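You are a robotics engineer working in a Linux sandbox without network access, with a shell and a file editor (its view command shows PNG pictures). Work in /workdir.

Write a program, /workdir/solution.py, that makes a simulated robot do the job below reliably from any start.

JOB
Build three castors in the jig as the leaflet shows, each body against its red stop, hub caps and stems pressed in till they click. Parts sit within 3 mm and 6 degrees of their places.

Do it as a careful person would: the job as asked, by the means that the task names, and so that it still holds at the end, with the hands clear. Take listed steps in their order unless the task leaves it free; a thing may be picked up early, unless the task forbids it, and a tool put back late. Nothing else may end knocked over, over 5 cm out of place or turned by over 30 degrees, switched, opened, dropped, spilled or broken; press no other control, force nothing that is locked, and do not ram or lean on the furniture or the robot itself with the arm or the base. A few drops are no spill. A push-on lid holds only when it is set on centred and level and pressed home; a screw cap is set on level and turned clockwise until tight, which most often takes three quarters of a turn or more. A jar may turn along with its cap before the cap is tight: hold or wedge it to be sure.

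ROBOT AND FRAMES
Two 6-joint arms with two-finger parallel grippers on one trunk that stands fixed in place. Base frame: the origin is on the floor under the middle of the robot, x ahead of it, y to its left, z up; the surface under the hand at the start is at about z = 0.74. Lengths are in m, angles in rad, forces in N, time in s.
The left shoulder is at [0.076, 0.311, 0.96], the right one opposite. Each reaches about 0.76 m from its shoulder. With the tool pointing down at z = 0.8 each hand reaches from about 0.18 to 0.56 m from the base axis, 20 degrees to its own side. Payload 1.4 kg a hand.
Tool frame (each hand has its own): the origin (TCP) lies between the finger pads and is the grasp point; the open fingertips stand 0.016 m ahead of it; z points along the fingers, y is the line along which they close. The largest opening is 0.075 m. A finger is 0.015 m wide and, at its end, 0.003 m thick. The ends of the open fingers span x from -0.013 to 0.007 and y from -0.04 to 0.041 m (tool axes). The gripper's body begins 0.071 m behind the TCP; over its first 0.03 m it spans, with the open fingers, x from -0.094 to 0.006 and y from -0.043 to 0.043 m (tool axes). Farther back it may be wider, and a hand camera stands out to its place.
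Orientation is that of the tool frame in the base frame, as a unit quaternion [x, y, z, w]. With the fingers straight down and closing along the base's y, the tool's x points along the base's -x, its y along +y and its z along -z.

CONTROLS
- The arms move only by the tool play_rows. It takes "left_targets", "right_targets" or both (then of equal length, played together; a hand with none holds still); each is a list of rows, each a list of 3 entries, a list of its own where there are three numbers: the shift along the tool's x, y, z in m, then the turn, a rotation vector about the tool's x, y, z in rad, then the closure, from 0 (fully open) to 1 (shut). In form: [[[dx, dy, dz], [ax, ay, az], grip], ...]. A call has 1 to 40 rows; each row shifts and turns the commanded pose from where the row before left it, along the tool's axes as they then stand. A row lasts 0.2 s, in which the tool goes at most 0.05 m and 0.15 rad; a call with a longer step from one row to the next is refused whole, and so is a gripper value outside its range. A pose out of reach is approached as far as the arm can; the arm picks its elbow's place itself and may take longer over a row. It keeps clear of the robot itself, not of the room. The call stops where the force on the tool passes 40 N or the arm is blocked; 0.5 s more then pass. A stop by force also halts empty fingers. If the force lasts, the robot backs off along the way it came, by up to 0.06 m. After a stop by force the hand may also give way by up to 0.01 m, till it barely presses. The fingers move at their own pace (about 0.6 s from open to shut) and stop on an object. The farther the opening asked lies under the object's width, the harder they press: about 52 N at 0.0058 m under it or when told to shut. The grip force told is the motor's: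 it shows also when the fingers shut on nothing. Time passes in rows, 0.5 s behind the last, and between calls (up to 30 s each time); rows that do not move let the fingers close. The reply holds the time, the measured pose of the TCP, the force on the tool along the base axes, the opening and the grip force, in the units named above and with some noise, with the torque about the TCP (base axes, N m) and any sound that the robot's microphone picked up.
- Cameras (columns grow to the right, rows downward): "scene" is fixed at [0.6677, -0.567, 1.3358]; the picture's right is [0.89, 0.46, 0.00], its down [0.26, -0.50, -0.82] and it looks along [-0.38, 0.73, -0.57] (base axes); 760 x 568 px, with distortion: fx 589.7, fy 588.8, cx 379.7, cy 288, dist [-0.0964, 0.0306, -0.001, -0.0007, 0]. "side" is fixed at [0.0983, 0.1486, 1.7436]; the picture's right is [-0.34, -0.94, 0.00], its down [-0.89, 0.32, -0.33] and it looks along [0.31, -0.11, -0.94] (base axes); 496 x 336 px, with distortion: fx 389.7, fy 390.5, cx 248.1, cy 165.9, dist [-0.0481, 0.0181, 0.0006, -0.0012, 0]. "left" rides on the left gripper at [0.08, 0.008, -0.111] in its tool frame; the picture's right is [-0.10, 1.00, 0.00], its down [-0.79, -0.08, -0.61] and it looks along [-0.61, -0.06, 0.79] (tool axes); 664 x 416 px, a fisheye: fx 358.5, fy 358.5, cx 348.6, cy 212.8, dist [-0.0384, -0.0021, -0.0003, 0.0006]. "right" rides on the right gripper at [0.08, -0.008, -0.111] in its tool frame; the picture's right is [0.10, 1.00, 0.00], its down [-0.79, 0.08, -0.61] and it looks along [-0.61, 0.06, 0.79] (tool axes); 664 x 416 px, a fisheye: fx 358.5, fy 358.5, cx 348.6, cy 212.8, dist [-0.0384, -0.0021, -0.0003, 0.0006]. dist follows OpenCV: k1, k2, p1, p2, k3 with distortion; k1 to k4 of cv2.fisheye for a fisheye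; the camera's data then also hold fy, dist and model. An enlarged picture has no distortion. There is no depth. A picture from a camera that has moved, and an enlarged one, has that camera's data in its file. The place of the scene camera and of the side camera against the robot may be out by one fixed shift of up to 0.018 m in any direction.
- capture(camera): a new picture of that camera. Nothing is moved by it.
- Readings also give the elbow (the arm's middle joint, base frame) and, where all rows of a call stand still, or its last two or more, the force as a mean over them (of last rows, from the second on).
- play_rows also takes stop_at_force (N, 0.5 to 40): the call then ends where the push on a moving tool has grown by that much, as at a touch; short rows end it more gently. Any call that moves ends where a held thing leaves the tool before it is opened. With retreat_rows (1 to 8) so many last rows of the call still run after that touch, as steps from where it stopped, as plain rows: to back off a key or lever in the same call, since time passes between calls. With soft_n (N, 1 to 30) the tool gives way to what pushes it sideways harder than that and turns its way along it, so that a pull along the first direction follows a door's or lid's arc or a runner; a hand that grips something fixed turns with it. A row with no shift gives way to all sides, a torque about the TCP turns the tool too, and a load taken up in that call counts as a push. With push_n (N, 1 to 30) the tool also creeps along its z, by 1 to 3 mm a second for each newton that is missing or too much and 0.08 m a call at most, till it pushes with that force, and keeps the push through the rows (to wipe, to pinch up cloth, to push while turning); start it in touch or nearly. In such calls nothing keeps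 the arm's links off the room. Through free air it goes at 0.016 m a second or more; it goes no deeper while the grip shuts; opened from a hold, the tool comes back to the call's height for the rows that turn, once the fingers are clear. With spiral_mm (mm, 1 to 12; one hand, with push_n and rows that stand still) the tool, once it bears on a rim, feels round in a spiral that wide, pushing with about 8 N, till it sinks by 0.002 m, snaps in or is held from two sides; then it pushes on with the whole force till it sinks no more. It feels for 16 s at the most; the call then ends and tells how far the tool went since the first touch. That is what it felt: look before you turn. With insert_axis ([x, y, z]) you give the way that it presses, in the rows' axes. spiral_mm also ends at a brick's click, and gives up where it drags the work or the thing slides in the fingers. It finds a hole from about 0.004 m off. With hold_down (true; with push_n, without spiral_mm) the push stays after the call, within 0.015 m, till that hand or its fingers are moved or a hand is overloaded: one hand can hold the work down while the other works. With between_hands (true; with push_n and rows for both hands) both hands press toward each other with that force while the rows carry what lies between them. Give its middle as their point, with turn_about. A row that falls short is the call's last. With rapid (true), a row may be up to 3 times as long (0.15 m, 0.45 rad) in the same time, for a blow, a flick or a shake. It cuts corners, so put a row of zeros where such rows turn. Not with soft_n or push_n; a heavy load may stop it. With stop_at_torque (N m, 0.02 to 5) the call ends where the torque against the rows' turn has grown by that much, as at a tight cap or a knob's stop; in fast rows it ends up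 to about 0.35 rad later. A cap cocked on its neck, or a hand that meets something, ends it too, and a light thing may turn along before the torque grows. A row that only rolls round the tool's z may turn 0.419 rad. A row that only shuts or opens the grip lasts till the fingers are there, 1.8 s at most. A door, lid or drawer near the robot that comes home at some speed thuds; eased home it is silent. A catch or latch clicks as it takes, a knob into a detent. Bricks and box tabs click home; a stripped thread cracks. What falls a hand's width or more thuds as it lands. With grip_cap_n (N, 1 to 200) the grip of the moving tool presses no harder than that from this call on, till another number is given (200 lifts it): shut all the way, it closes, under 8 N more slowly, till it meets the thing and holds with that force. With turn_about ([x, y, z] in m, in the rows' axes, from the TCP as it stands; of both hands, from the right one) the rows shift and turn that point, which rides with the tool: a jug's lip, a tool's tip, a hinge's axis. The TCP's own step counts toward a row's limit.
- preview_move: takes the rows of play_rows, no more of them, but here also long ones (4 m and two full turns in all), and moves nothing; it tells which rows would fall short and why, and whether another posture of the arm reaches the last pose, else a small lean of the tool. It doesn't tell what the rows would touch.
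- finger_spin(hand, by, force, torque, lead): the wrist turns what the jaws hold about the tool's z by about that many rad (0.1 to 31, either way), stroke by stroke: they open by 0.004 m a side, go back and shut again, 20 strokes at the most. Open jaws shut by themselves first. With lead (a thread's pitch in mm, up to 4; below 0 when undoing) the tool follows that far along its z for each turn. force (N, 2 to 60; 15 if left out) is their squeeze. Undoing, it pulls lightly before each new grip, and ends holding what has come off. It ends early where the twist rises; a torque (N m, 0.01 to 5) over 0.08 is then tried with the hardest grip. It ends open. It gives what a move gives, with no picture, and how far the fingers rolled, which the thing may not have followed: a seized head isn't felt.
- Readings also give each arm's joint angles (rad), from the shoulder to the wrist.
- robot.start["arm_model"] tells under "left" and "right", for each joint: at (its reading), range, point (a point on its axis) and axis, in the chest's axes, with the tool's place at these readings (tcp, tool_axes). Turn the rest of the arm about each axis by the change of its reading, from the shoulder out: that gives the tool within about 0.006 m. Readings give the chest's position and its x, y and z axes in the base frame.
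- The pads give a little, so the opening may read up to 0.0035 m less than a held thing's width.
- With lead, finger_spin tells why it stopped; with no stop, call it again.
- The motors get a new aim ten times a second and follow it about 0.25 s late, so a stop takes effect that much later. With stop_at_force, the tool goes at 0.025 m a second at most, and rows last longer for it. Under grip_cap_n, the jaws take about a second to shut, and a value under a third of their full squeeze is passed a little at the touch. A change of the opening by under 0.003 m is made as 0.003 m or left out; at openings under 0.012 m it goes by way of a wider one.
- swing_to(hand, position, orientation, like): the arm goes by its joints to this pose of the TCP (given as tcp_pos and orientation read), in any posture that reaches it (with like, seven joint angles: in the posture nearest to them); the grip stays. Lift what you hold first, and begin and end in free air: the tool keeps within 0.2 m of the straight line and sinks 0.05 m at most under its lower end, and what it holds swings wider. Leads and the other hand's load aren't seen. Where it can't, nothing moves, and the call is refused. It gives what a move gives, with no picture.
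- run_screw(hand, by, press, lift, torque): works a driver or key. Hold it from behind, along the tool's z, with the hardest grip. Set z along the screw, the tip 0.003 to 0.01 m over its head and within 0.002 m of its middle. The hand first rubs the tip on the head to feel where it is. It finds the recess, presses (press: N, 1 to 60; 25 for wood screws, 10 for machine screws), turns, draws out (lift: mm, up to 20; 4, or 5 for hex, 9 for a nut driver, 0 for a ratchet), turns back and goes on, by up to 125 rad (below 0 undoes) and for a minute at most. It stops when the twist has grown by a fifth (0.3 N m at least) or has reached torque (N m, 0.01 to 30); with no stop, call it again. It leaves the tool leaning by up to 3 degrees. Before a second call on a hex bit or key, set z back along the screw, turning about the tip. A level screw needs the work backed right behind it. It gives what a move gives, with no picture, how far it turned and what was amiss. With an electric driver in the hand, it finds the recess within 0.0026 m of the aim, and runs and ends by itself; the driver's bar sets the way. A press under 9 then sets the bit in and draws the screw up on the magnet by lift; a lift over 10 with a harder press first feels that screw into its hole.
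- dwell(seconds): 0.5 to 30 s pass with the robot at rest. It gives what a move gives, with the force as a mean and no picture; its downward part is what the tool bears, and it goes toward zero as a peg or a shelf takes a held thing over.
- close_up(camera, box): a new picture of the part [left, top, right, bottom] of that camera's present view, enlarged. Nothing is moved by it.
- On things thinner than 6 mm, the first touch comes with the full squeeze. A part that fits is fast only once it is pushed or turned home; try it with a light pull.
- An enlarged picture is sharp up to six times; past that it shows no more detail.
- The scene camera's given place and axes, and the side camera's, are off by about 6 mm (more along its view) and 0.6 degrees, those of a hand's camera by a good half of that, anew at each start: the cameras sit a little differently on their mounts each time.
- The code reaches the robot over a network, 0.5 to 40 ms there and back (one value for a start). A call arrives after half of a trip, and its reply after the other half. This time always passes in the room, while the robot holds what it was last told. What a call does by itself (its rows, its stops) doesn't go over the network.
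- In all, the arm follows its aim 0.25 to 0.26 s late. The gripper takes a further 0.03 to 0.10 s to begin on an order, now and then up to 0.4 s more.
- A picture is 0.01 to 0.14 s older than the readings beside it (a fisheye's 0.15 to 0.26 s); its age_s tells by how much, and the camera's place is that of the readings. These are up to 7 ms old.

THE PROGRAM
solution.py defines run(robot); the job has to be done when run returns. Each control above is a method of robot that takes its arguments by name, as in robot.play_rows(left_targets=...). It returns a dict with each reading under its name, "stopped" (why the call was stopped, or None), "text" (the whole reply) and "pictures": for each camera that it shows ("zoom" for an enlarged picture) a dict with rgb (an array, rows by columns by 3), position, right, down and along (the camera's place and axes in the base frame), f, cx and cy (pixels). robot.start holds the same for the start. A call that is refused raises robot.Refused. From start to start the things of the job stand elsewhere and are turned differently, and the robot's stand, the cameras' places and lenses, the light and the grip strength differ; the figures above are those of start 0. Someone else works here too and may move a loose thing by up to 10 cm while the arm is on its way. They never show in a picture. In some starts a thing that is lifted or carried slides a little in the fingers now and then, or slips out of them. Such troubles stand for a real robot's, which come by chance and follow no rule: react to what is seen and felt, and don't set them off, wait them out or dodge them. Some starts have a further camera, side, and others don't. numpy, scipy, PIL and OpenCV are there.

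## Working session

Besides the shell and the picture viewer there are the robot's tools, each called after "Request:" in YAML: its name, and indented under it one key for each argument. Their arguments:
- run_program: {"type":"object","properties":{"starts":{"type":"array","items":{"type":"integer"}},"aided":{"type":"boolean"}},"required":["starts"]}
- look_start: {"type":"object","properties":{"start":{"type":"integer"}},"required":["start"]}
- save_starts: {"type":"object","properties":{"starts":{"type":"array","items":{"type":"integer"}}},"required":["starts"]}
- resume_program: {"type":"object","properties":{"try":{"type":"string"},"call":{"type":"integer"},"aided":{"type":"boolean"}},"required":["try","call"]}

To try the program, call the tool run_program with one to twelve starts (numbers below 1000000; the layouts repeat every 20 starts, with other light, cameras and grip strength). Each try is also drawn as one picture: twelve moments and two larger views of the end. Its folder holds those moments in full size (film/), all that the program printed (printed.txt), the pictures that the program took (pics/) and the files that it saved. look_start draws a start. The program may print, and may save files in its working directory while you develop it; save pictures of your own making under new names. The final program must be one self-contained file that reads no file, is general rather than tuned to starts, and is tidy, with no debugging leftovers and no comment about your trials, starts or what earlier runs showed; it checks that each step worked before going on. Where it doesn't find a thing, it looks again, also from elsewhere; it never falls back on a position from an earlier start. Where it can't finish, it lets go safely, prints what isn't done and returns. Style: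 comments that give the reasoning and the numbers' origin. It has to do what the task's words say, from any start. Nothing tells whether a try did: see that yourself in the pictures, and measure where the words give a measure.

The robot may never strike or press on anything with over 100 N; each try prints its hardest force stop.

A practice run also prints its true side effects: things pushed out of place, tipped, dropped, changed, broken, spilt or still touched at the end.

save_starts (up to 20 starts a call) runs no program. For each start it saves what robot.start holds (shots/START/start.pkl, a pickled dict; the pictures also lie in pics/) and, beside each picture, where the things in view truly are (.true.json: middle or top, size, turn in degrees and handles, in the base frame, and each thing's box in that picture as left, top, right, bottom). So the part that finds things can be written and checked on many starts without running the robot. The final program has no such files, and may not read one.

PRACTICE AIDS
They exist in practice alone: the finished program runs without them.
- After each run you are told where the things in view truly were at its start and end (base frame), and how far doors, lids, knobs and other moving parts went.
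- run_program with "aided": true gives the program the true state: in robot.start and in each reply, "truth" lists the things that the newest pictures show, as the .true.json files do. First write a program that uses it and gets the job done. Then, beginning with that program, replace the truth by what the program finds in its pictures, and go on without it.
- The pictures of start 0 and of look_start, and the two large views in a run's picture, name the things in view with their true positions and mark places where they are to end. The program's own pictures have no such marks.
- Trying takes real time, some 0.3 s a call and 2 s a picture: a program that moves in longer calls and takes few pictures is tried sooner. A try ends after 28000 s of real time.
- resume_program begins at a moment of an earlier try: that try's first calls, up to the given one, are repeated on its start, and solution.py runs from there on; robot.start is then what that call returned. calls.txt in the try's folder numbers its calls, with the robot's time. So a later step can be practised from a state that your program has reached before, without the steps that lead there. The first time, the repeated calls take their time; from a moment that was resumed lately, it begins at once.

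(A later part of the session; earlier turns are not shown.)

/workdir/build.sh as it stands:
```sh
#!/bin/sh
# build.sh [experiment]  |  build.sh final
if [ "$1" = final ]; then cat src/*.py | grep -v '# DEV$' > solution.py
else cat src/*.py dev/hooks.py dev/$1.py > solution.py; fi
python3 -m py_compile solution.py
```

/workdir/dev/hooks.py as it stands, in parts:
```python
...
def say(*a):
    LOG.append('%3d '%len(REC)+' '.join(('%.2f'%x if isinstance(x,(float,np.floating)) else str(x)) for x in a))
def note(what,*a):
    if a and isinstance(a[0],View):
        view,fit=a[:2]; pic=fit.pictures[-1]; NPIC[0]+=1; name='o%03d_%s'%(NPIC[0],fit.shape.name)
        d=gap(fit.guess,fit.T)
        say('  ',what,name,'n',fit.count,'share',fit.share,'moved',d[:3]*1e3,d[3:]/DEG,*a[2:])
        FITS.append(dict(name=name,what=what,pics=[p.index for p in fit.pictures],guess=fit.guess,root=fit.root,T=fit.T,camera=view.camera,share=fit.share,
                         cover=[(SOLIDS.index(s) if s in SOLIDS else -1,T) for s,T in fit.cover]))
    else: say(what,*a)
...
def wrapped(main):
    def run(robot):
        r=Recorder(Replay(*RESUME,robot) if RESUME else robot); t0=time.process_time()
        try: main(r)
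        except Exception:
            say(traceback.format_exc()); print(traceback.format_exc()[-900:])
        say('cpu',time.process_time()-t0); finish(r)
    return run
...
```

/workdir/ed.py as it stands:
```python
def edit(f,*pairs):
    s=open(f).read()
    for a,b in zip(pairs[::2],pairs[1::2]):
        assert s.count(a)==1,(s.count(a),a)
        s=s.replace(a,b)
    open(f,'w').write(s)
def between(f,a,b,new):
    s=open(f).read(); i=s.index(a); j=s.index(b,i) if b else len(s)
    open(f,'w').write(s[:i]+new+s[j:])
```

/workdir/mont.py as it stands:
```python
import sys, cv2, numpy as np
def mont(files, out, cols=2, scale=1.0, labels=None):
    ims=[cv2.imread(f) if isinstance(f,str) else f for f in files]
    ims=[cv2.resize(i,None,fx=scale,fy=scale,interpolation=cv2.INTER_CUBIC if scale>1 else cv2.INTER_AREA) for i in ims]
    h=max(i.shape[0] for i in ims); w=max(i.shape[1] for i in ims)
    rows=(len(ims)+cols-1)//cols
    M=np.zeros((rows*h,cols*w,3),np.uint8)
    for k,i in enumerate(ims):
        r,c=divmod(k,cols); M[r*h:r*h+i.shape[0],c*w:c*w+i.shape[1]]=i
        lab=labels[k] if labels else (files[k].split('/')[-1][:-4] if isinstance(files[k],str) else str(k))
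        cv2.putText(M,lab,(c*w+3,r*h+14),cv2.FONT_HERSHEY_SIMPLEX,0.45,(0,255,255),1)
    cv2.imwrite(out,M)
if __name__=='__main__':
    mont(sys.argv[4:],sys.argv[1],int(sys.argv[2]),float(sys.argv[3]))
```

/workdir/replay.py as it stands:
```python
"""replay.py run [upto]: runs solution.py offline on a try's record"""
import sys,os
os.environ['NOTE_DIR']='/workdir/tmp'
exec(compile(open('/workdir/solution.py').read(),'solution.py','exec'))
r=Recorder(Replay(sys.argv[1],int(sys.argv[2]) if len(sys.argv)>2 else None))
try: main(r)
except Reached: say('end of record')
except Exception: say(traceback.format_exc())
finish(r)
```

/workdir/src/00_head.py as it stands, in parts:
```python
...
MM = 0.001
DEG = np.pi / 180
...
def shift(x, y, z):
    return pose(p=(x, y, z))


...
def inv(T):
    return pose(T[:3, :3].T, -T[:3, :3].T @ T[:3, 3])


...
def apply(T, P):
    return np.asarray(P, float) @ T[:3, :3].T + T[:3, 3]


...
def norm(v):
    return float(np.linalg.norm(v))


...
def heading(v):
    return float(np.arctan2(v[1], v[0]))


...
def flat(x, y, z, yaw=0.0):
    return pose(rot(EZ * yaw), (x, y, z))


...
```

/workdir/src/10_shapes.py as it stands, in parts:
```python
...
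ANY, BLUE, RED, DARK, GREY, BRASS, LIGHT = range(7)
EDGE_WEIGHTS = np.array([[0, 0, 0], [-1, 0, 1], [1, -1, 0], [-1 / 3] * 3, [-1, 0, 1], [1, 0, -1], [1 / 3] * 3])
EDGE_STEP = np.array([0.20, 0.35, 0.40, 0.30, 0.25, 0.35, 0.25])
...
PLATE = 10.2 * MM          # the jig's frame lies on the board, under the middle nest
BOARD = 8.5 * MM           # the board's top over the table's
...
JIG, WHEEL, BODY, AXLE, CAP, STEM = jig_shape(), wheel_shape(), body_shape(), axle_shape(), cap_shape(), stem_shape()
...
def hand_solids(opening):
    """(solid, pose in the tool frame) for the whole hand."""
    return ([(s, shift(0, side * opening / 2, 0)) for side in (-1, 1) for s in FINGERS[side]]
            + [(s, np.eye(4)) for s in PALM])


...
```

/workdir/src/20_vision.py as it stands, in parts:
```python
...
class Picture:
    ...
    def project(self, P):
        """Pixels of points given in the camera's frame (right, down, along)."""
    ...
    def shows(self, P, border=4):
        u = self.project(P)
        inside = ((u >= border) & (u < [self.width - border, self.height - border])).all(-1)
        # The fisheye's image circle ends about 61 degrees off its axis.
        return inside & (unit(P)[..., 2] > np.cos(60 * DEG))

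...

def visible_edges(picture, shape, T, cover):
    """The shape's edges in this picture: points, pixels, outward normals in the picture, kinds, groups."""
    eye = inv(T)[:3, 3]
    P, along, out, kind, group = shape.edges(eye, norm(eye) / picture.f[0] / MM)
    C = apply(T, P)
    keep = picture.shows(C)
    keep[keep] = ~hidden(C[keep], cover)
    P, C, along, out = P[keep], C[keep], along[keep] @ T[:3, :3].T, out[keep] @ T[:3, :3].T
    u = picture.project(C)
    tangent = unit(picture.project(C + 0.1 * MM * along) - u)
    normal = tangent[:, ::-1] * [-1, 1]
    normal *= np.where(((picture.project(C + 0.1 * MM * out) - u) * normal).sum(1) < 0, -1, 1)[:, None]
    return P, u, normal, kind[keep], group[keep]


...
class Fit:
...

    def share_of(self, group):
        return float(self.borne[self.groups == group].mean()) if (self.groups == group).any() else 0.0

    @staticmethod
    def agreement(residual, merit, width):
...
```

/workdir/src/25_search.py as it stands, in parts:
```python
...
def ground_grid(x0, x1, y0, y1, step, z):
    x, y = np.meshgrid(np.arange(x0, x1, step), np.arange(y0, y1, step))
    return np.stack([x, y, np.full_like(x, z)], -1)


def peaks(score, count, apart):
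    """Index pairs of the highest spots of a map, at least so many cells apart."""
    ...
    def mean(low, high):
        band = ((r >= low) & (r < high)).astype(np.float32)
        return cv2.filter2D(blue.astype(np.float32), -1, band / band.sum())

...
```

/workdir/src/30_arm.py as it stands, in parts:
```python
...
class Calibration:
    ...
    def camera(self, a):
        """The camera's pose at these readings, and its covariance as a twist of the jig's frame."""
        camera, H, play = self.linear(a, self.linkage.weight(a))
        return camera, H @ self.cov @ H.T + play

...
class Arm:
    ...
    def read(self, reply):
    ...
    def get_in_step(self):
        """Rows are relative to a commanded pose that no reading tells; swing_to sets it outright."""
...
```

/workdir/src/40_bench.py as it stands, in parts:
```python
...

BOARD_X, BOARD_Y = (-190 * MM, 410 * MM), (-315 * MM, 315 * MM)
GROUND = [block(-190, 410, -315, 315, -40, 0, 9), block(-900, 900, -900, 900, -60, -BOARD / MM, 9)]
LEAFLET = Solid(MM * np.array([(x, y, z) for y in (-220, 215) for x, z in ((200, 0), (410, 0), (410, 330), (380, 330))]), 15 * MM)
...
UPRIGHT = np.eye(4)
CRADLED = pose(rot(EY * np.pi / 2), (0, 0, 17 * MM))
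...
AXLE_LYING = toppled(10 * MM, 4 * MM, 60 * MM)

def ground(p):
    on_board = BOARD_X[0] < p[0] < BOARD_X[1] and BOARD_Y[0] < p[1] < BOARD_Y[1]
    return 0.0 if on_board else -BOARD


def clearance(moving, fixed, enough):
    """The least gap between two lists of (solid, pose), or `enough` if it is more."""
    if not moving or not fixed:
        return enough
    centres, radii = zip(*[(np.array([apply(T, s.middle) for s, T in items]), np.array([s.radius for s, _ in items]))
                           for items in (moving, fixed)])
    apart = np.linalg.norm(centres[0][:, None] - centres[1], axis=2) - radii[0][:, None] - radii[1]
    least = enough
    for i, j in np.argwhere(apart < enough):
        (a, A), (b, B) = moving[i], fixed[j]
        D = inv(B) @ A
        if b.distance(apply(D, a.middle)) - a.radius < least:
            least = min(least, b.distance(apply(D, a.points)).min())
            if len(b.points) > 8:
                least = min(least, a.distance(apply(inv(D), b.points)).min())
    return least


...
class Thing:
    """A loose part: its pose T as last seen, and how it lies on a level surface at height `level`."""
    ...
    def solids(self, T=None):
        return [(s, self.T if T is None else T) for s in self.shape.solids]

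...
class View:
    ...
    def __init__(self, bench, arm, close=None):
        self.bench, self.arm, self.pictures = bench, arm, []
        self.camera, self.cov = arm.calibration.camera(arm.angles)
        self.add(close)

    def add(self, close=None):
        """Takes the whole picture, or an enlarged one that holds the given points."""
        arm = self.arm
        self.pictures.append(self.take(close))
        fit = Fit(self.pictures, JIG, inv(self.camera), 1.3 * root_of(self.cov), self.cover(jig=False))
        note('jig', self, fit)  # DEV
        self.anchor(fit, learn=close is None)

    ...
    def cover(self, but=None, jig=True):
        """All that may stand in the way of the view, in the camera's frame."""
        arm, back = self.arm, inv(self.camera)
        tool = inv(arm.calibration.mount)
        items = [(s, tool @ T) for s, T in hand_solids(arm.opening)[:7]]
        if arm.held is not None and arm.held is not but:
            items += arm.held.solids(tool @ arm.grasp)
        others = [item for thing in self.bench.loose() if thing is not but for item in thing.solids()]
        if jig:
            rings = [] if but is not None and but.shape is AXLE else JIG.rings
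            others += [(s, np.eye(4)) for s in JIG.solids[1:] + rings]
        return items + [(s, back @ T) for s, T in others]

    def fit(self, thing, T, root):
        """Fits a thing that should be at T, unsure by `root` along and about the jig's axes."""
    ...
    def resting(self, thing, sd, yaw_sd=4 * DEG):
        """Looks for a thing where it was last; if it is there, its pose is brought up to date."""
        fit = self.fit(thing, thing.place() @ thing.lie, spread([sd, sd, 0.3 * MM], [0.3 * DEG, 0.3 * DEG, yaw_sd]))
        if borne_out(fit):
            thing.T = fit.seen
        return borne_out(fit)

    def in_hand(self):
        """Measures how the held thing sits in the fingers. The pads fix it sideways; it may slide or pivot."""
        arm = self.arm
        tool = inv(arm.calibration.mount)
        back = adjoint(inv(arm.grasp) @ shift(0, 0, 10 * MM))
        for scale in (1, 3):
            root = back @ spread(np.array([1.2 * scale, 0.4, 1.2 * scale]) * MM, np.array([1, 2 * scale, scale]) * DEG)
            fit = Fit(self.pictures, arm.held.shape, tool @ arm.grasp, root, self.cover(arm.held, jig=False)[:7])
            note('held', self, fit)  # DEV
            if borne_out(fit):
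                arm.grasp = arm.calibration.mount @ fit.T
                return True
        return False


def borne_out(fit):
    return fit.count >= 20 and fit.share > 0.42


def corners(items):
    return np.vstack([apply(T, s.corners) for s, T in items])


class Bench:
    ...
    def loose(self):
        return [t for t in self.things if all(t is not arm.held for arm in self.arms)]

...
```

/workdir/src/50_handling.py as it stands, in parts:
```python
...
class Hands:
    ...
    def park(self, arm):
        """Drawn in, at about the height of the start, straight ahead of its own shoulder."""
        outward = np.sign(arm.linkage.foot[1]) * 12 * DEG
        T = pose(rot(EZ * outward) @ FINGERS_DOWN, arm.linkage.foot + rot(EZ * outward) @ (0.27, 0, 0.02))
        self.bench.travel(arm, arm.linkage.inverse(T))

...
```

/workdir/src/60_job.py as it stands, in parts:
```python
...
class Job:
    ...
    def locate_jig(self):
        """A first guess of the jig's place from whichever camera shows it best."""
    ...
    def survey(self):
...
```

View /workdir/tmp/m21.png

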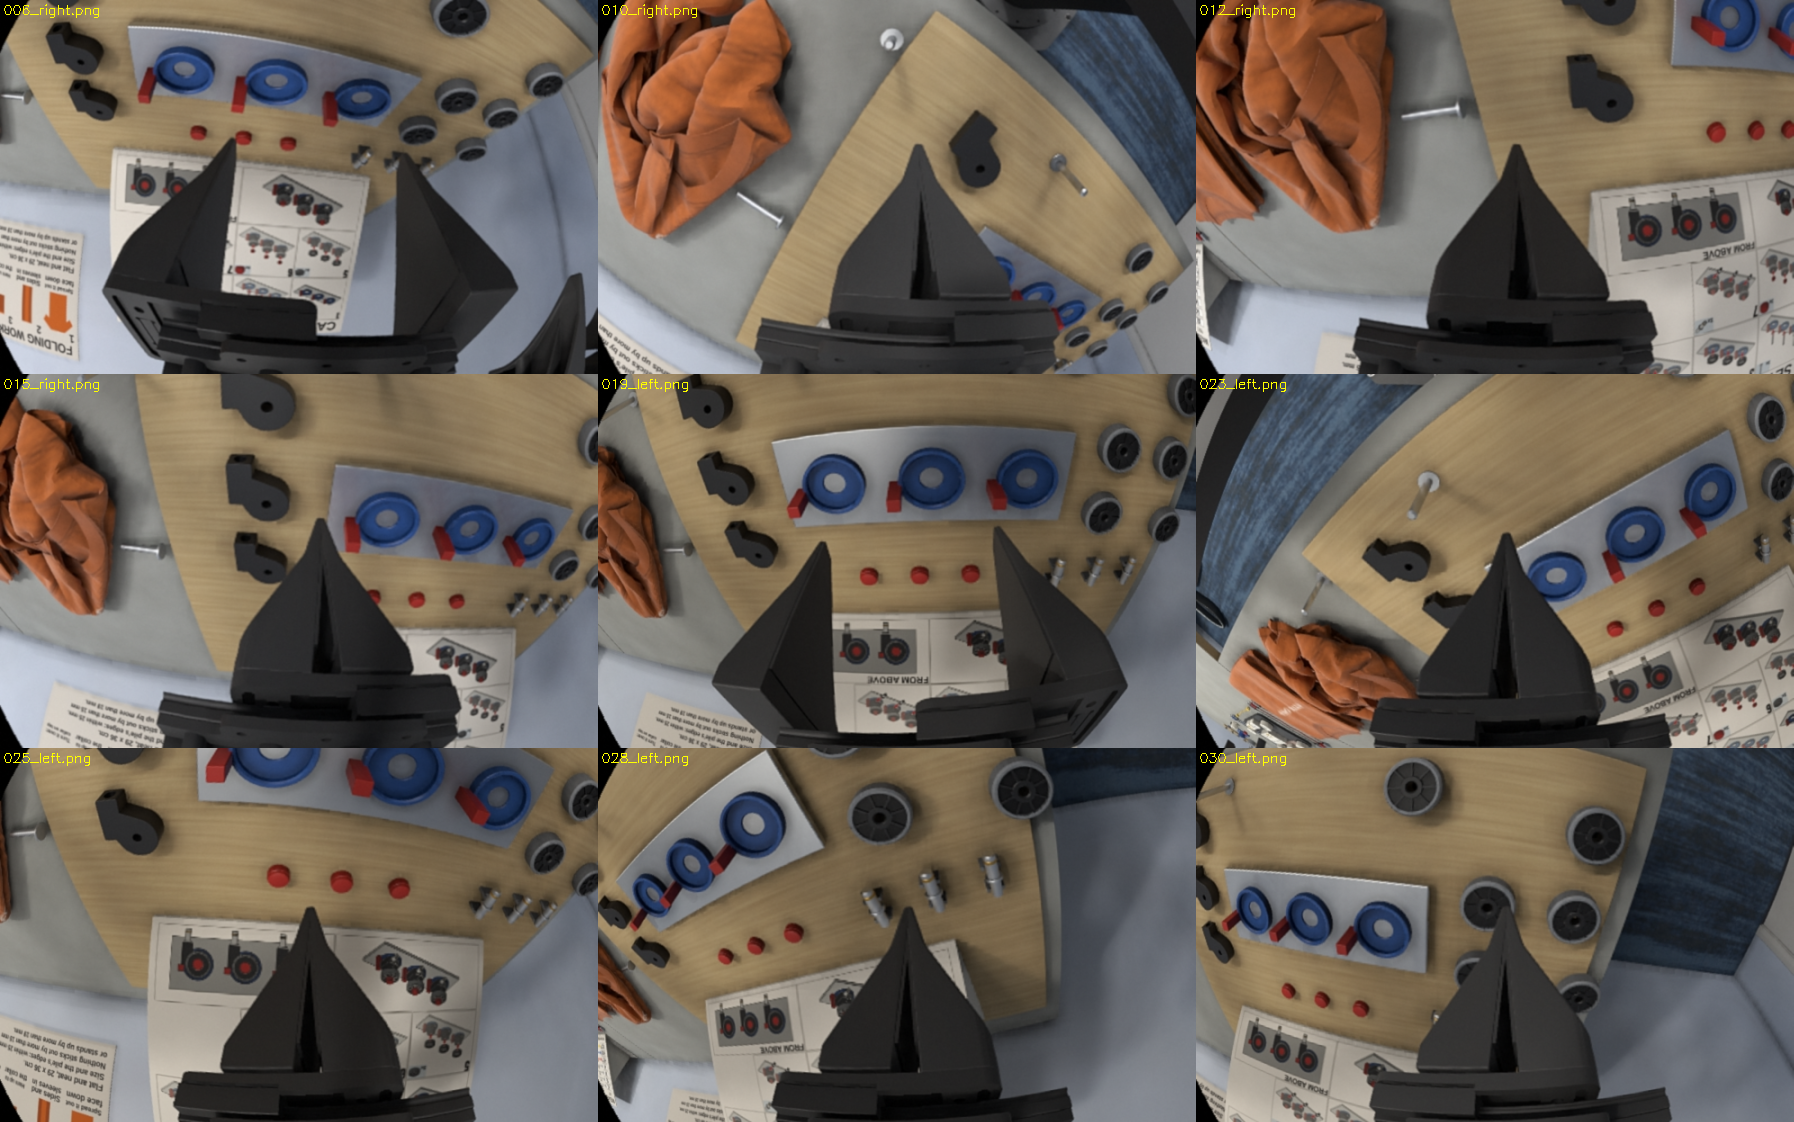

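```bash
cd /workdir && cat > src/45_finding.py <<'E'

# ---------------------------------------------------------------- finding parts

CELL, TILE = 2.5 * MM, 24      # the search steps by a cell; a tile of cells shares one outline
SEARCHED = (-230 * MM, 190 * MM, -420 * MM, 360 * MM)     # up to the leaflet, and a strip of table round the board
ALL_ROUND = np.arange(0, 360, 6) * DEG
# The ways in which each part may rest and be turned, the usual ones first.
LIES = {AXLE: [(UPRIGHT, [0.0]), (AXLE_LYING, ALL_ROUND)],
        WHEEL: [(UPRIGHT, [0.0])],
        BODY: [(UPRIGHT, [0.0]), (UPRIGHT, ALL_ROUND)],
        CAP: [(UPRIGHT, [0.0])],
        STEM: [(CRADLED, [0.0])]}


def bare_logarithm(view):
    """The view's log colours, with NaN where the hand is in the way or the picture ends."""
    picture = view.pictures[0]
    mask = np.zeros(picture.rgb.shape[:2], np.uint8)
    for solid, T in view.hand:
        cv2.fillConvexPoly(mask, cv2.convexHull(picture.project(apply(T, solid.points)).astype(np.int32)), 1)
    log = cv2.GaussianBlur(np.log(picture.rgb + 10), (0, 0), 0.8)
    log[cv2.dilate(mask, np.ones((7, 7))) > 0] = np.nan
    return log


def outline_scores(view, log, shape, T, offsets):
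    """For the shape at T, shifted by each offset: how much of its outline is in sight, and how well that shows."""
    picture, seen = view.pictures[0], inv(view.camera) @ T
    P, u, normal, kind, group = visible_edges(picture, shape, seen, [], border=-150)
    if len(P) < 12:
        return 0.0, 0.0
    few = np.linspace(0, len(P) - 1, min(len(P), 36)).astype(int)
    C, u, normal, kind = apply(seen, P[few]), u[few], normal[few], kind[few]
    slopes = np.stack([(picture.project(C + MM * axis) - u) / MM for axis in view.camera[:3, :3]])
    pixels = (u + (offsets @ slopes.reshape(3, -1)).reshape(len(offsets), -1, 2)).astype(np.float32)
    inside, outside = (cv2.remap(log, pixels + np.float32(side * normal), None, cv2.INTER_NEAREST, borderValue=[np.nan] * 3)
                       for side in (-2, 2))
    step = inside - outside
    merit = np.where(kind == ANY, np.abs(step).max(2), np.einsum('nkc,kc->nk', step, EDGE_WEIGHTS[kind]))
    merit = np.tanh(1.5 * np.maximum(merit / EDGE_STEP[kind] - 0.2, 0))
    return np.isfinite(merit).mean(1), np.nan_to_num(merit).mean(1)


def likely_places(views, shape, lie, yaws, area):
    """Places for the shape, the likeliest first, by how well its outline shows in all the views together."""
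    x0, x1, y0, y1 = area
    grid = ground_grid(x0, x1, y0, y1, CELL, 0.0)
    grid[..., 2] = ground(grid)
    centring = shift(*-corners([(s, lie) for s in shape.solids]).mean(0)[:2], 0)
    tiles = [np.s_[i:i + TILE, j:j + TILE] for i in range(0, grid.shape[0], TILE) for j in range(0, grid.shape[1], TILE)]
    # Beyond 0.42 m a pixel is more than a millimetre, and thin parts fade.
    near = [(view, bare_logarithm(view), [(tile, grid[tile].mean((0, 1))) for tile in tiles]) for view in views]
    near = [(view, log, [(tile, c) for tile, c in centres if norm(c - view.camera[:3, 3]) < 0.42
                         and view.pictures[0].shows(apply(inv(view.camera), c), -30)]) for view, log, centres in near]
    scores = []
    for yaw in yaws:
        sums = np.zeros((2, *grid.shape[:2]))
        for view, log, centres in near:
            own = np.zeros_like(sums)
            for tile, c in centres:
                found = outline_scores(view, log, shape, flat(*c, yaw) @ centring @ lie, (grid[tile] - c).reshape(-1, 3))
                for layer, values in zip(own, found):
                    layer[tile].flat = values * (0.3 / norm(c - view.camera[:3, 3]))**2
            # The views agree only to a cell or so.
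            sums += [cv2.dilate(layer, np.ones((3, 3))) for layer in own]
        scores.append(sums[1] / (sums[0] + 0.3))
    scores = np.array(scores)
    best = scores.max(0)
    note('scan', shape.name, np.array([best[i, j] for i, j in peaks(best, 12, 6)]))  # DEV
    return [flat(*grid[i, j], yaws[scores[:, i, j].argmax()]) @ centring for i, j in peaks(best, 20, 6) if best[i, j] > 0.3]


def proof(views, thing):
    """How well the views that should show the thing do, in its least clear feature. They set its pose right."""
    fits = []
    for view in sorted(views, key=lambda v: -norm(v.camera[:3, 3] - thing.T[:3, 3])):
        if norm(view.camera[:3, 3] - thing.T[:3, 3]) < 0.42:
            fits.append(view.resting(thing, 2.5 * MM))
    fits = [fit for fit in fits if fit.count >= 20]
    if not fits:
        return 0.0
    borne, groups = np.concatenate([fit.borne for fit in fits]), np.concatenate([fit.groups for fit in fits])
    shares = [borne[groups == g].mean() for g in set(groups) if (groups == g).sum() > 7]
    note('proof', thing.shape.name, thing.T[:3, 3] * 1e3, np.array([fit.share for fit in fits]), np.array(shares))  # DEV
    return min(borne.mean(), 1.5 * min(shares))


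def find(bench, views, shape, count, area=SEARCHED):
    """Adds up to so many parts of this shape to the bench, where nothing is known to be yet."""
    found = []
    for lie, yaws in LIES[shape]:
        for place in likely_places(views, shape, lie, yaws, area) if len(found) < count else []:
            thing = Thing(shape, place, lie)
            taken = [item for t in bench.loose() for item in t.solids()] + [(s, np.eye(4)) for s in JIG.rings + JIG.solids[1:]]
            if len(found) < count and clearance(thing.solids(), taken, 0.0) > -1.5 * MM and proof(views, thing) > 0.5:
                bench.things.append(thing)
                found.append(thing)
    return found
E
cat > e.py <<'E'
exec(open('ed.py').read())
edit('src/20_vision.py',"def visible_edges(picture, shape, T, cover):","def visible_edges(picture, shape, T, cover, border=4):","keep = picture.shows(C)\n","keep = picture.shows(C, border)\n",
"""    def share_of(self, group):
        return float(self.borne[self.groups == group].mean()) if (self.groups == group).any() else 0.0

""","""    def __bool__(self):
        \"\"\"Whether the thing is there: where it is not, grain and shadows bear out a third of its edges at most.\"\"\"
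        return self.count >= 20 and self.share > 0.42

""")
between('src/40_bench.py','def ground(p):','def clearance','''def ground(P):
    """The height of what lies under these points: the table, the board or the jig's plate."""
    def within(solid):
        return ((solid.corners.min(0) < P) & (P < solid.corners.max(0)))[..., :2].all(-1)
    return np.where(within(JIG.solids[0]), PLATE, np.where(within(GROUND[0]), 0.0, -BOARD))


''')
edit('src/40_bench.py',"BOARD_X, BOARD_Y = (-190 * MM, 410 * MM), (-315 * MM, 315 * MM)\n","",
"""        self.camera, self.cov = arm.calibration.camera(arm.angles)
        self.add(close)""","""        self.camera, self.cov = arm.calibration.camera(arm.angles)
        self.hand = [(s, inv(arm.calibration.mount) @ T) for s, T in hand_solids(arm.opening)[:7]]
        self.add(close)""",
"""        tool = inv(arm.calibration.mount)
        items = [(s, tool @ T) for s, T in hand_solids(arm.opening)[:7]]
        if arm.held is not None and arm.held is not but:
            items += arm.held.solids(tool @ arm.grasp)""","""        items = list(self.hand)
        if arm.held is not None and arm.held is not but:
            items += arm.held.solids(inv(arm.calibration.mount) @ arm.grasp)""",
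"""        if borne_out(fit):
            thing.T = fit.seen
        return borne_out(fit)""","""        if fit:
            thing.T = fit.seen
        return fit""",
"self.cover(arm.held, jig=False)[:7])","self.hand)",
"""            if borne_out(fit):
                arm.grasp""","""            if fit:
                arm.grasp""",
"""def borne_out(fit):
    return fit.count >= 20 and fit.share > 0.42


""","")
E
python3 e.py; cat > dev/x7.py <<'E'
def main(robot):
    job=Job(robot); job.locate_jig()
    for a in job.arms: a.get_in_step()
    job.hands.park(job.arms[0]); job.survey()
    for shape,n in ((WHEEL,6),(BODY,3),(CAP,3),(STEM,3),(AXLE,3)):
        t0=time.process_time(); f=find(job.bench,job.views,shape,n)
        say('FOUND',shape.name,len(f),'%.1fs'%(time.process_time()-t0),*[np.r_[t.T[:3,3]*1e3,heading(t.place()[:3,0])/DEG].round() for t in f])
run=wrapped(main)
E
./build.sh x7; python3 replay.py runs/021_start21; grep -v ' jig o\| fit o' tmp/log.txt
```

```text
  6    fingers o002_fingers n 232 share 0.86 moved [ 6.62  2.17 -1.98] [ 0.03 -0.16 -0.03] [-2.86  4.17  5.49  2.68  0.33  0.93]
 16    fingers o008_fingers n 232 share 0.89 moved [ 2.17 -0.77 -7.44] [ 0.2  -0.36 -0.01] [ 0.69 -2.05  7.17  6.53  2.25  1.91]
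 24 scan wheel [0.67 0.65 0.62 0.61 0.61 0.59 0.55 0.54 0.54 0.47 0.42 0.41]
 24 proof wheel [-120.7   271.07   -0.9 ] [0.62] [0.62]
 24 proof wheel [ 40.45 190.    -1.24] [0.71 0.61 0.78 0.6 ] [0.65]
 24 proof wheel [-40.13 190.41  -0.64] [0.64 0.69 0.68] [0.67]
 24 proof wheel [ 52.71 301.37  -1.01] [0.55 0.64] [0.61]
 24 proof wheel [-139.68  114.78   -0.21] [0.84 0.56] [0.63]
 24 proof wheel [-40.6  271.11   0.5 ] [0.64] [0.64]
 24 FOUND wheel 6 0.8s [-121.  271.   -1.   -0.] [ 40. 190.  -1.  -0.] [-40. 190.  -1.  -0.] [ 53. 301.  -1.  -0.] [-140.  115.   -0.   -0.] [-41. 271.   0.   0.]
 24 scan body [0.87 0.85 0.85 0.36 0.35 0.35 0.34 0.34 0.33 0.33 0.33 0.32]
 24 proof body [  80.59 -201.49    0.15] [0.97 0.98 0.94] [0.96]
 24 proof body [ -99.83 -200.16   -0.06] [0.98 0.93 0.91] [0.95]
 24 proof body [ -10.08 -201.26   -0.06] [0.98 0.94 0.99 0.89] [0.95]
 24 FOUND body 3 0.7s [  81. -201.    0.   -0.] [-100. -200.   -0.   -0.] [ -10. -201.   -0.   -0.]
 24 scan cap [0.87 0.86 0.83 0.44 0.43 0.4  0.35 0.34 0.34 0.27 0.24 0.22]
 24 proof cap [130.66  45.16  -1.24] [0.94 0.94 0.94] [0.94]
 24 proof cap [130.75 -14.96  -1.22] [0.92 0.93 0.96 0.95] [0.94]
 24 proof cap [130.83 -75.31  -1.32] [0.98 0.95] [0.96]
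 24 FOUND cap 3 0.7s [131.  45.  -1.  -0.] [131. -15.  -1.   0.] [131. -75.  -1.   0.]
 24 scan stem [0.71 0.68 0.64 0.58 0.57 0.57 0.55 0.55 0.55 0.54 0.54 0.54]
 24 proof stem [ 99.08 151.18  16.15] [0.69 0.64 0.63 0.71] [0.66 0.55 0.82]
 24 proof stem [ 99.44 206.22  16.19] [0.56 0.73] [0.63 0.57 0.73]
 24 proof stem [ 99.58 261.26  16.08] [0.69] [0.65 0.68 0.77]
 24 FOUND stem 3 0.8s [ 99. 151.  16.  -1.] [ 99. 206.  16.  -0.] [100. 261.  16.  -0.]
 24 scan axle [0.74 0.66 0.65 0.65 0.63 0.63 0.62 0.61 0.61 0.6  0.6  0.6 ]
 24 proof axle [-150.89 -127.99   -1.26] [0.81 0.8 ] [0.8  0.83 0.77]
 24 proof axle [-146.26 -331.01  -14.17] [0.92] [0.98 0.89 0.77]
 24 proof axle [ -60.94 -400.37  -10.33] [0.45 0.44] [0.49 0.34 0.47]
 24 scan axle [0.74 0.72 0.72 0.71 0.71 0.71 0.71 0.7  0.7  0.69 0.69 0.68]
 24 proof axle [ -64.48 -407.21    1.69] [0.5  0.5  0.55] [0.55 0.44 0.46]
 24 FOUND axle 3 35.7s [-151. -128.   -1.    0.] [-146. -331.  -14.    0.] [ -64. -407.    2.   41.]
```

```bash
cd /workdir && python3 - <<'E'
import glob,cv2
from mont import mont
ims=[];lab=[]
for s in (25,34,36,29,22):
    fs=[f for f in sorted(glob.glob(f'runs/021_start{s}/pics/*right.png')) if not f.split('/')[-1].startswith('000')][1:4]
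    ims+=[cv2.imread(f) for f in fs]; lab+=[str(s)]*len(fs)
mont(ims,'tmp/m.png',3,0.75,lab)
E
```

```text
(no output)
```

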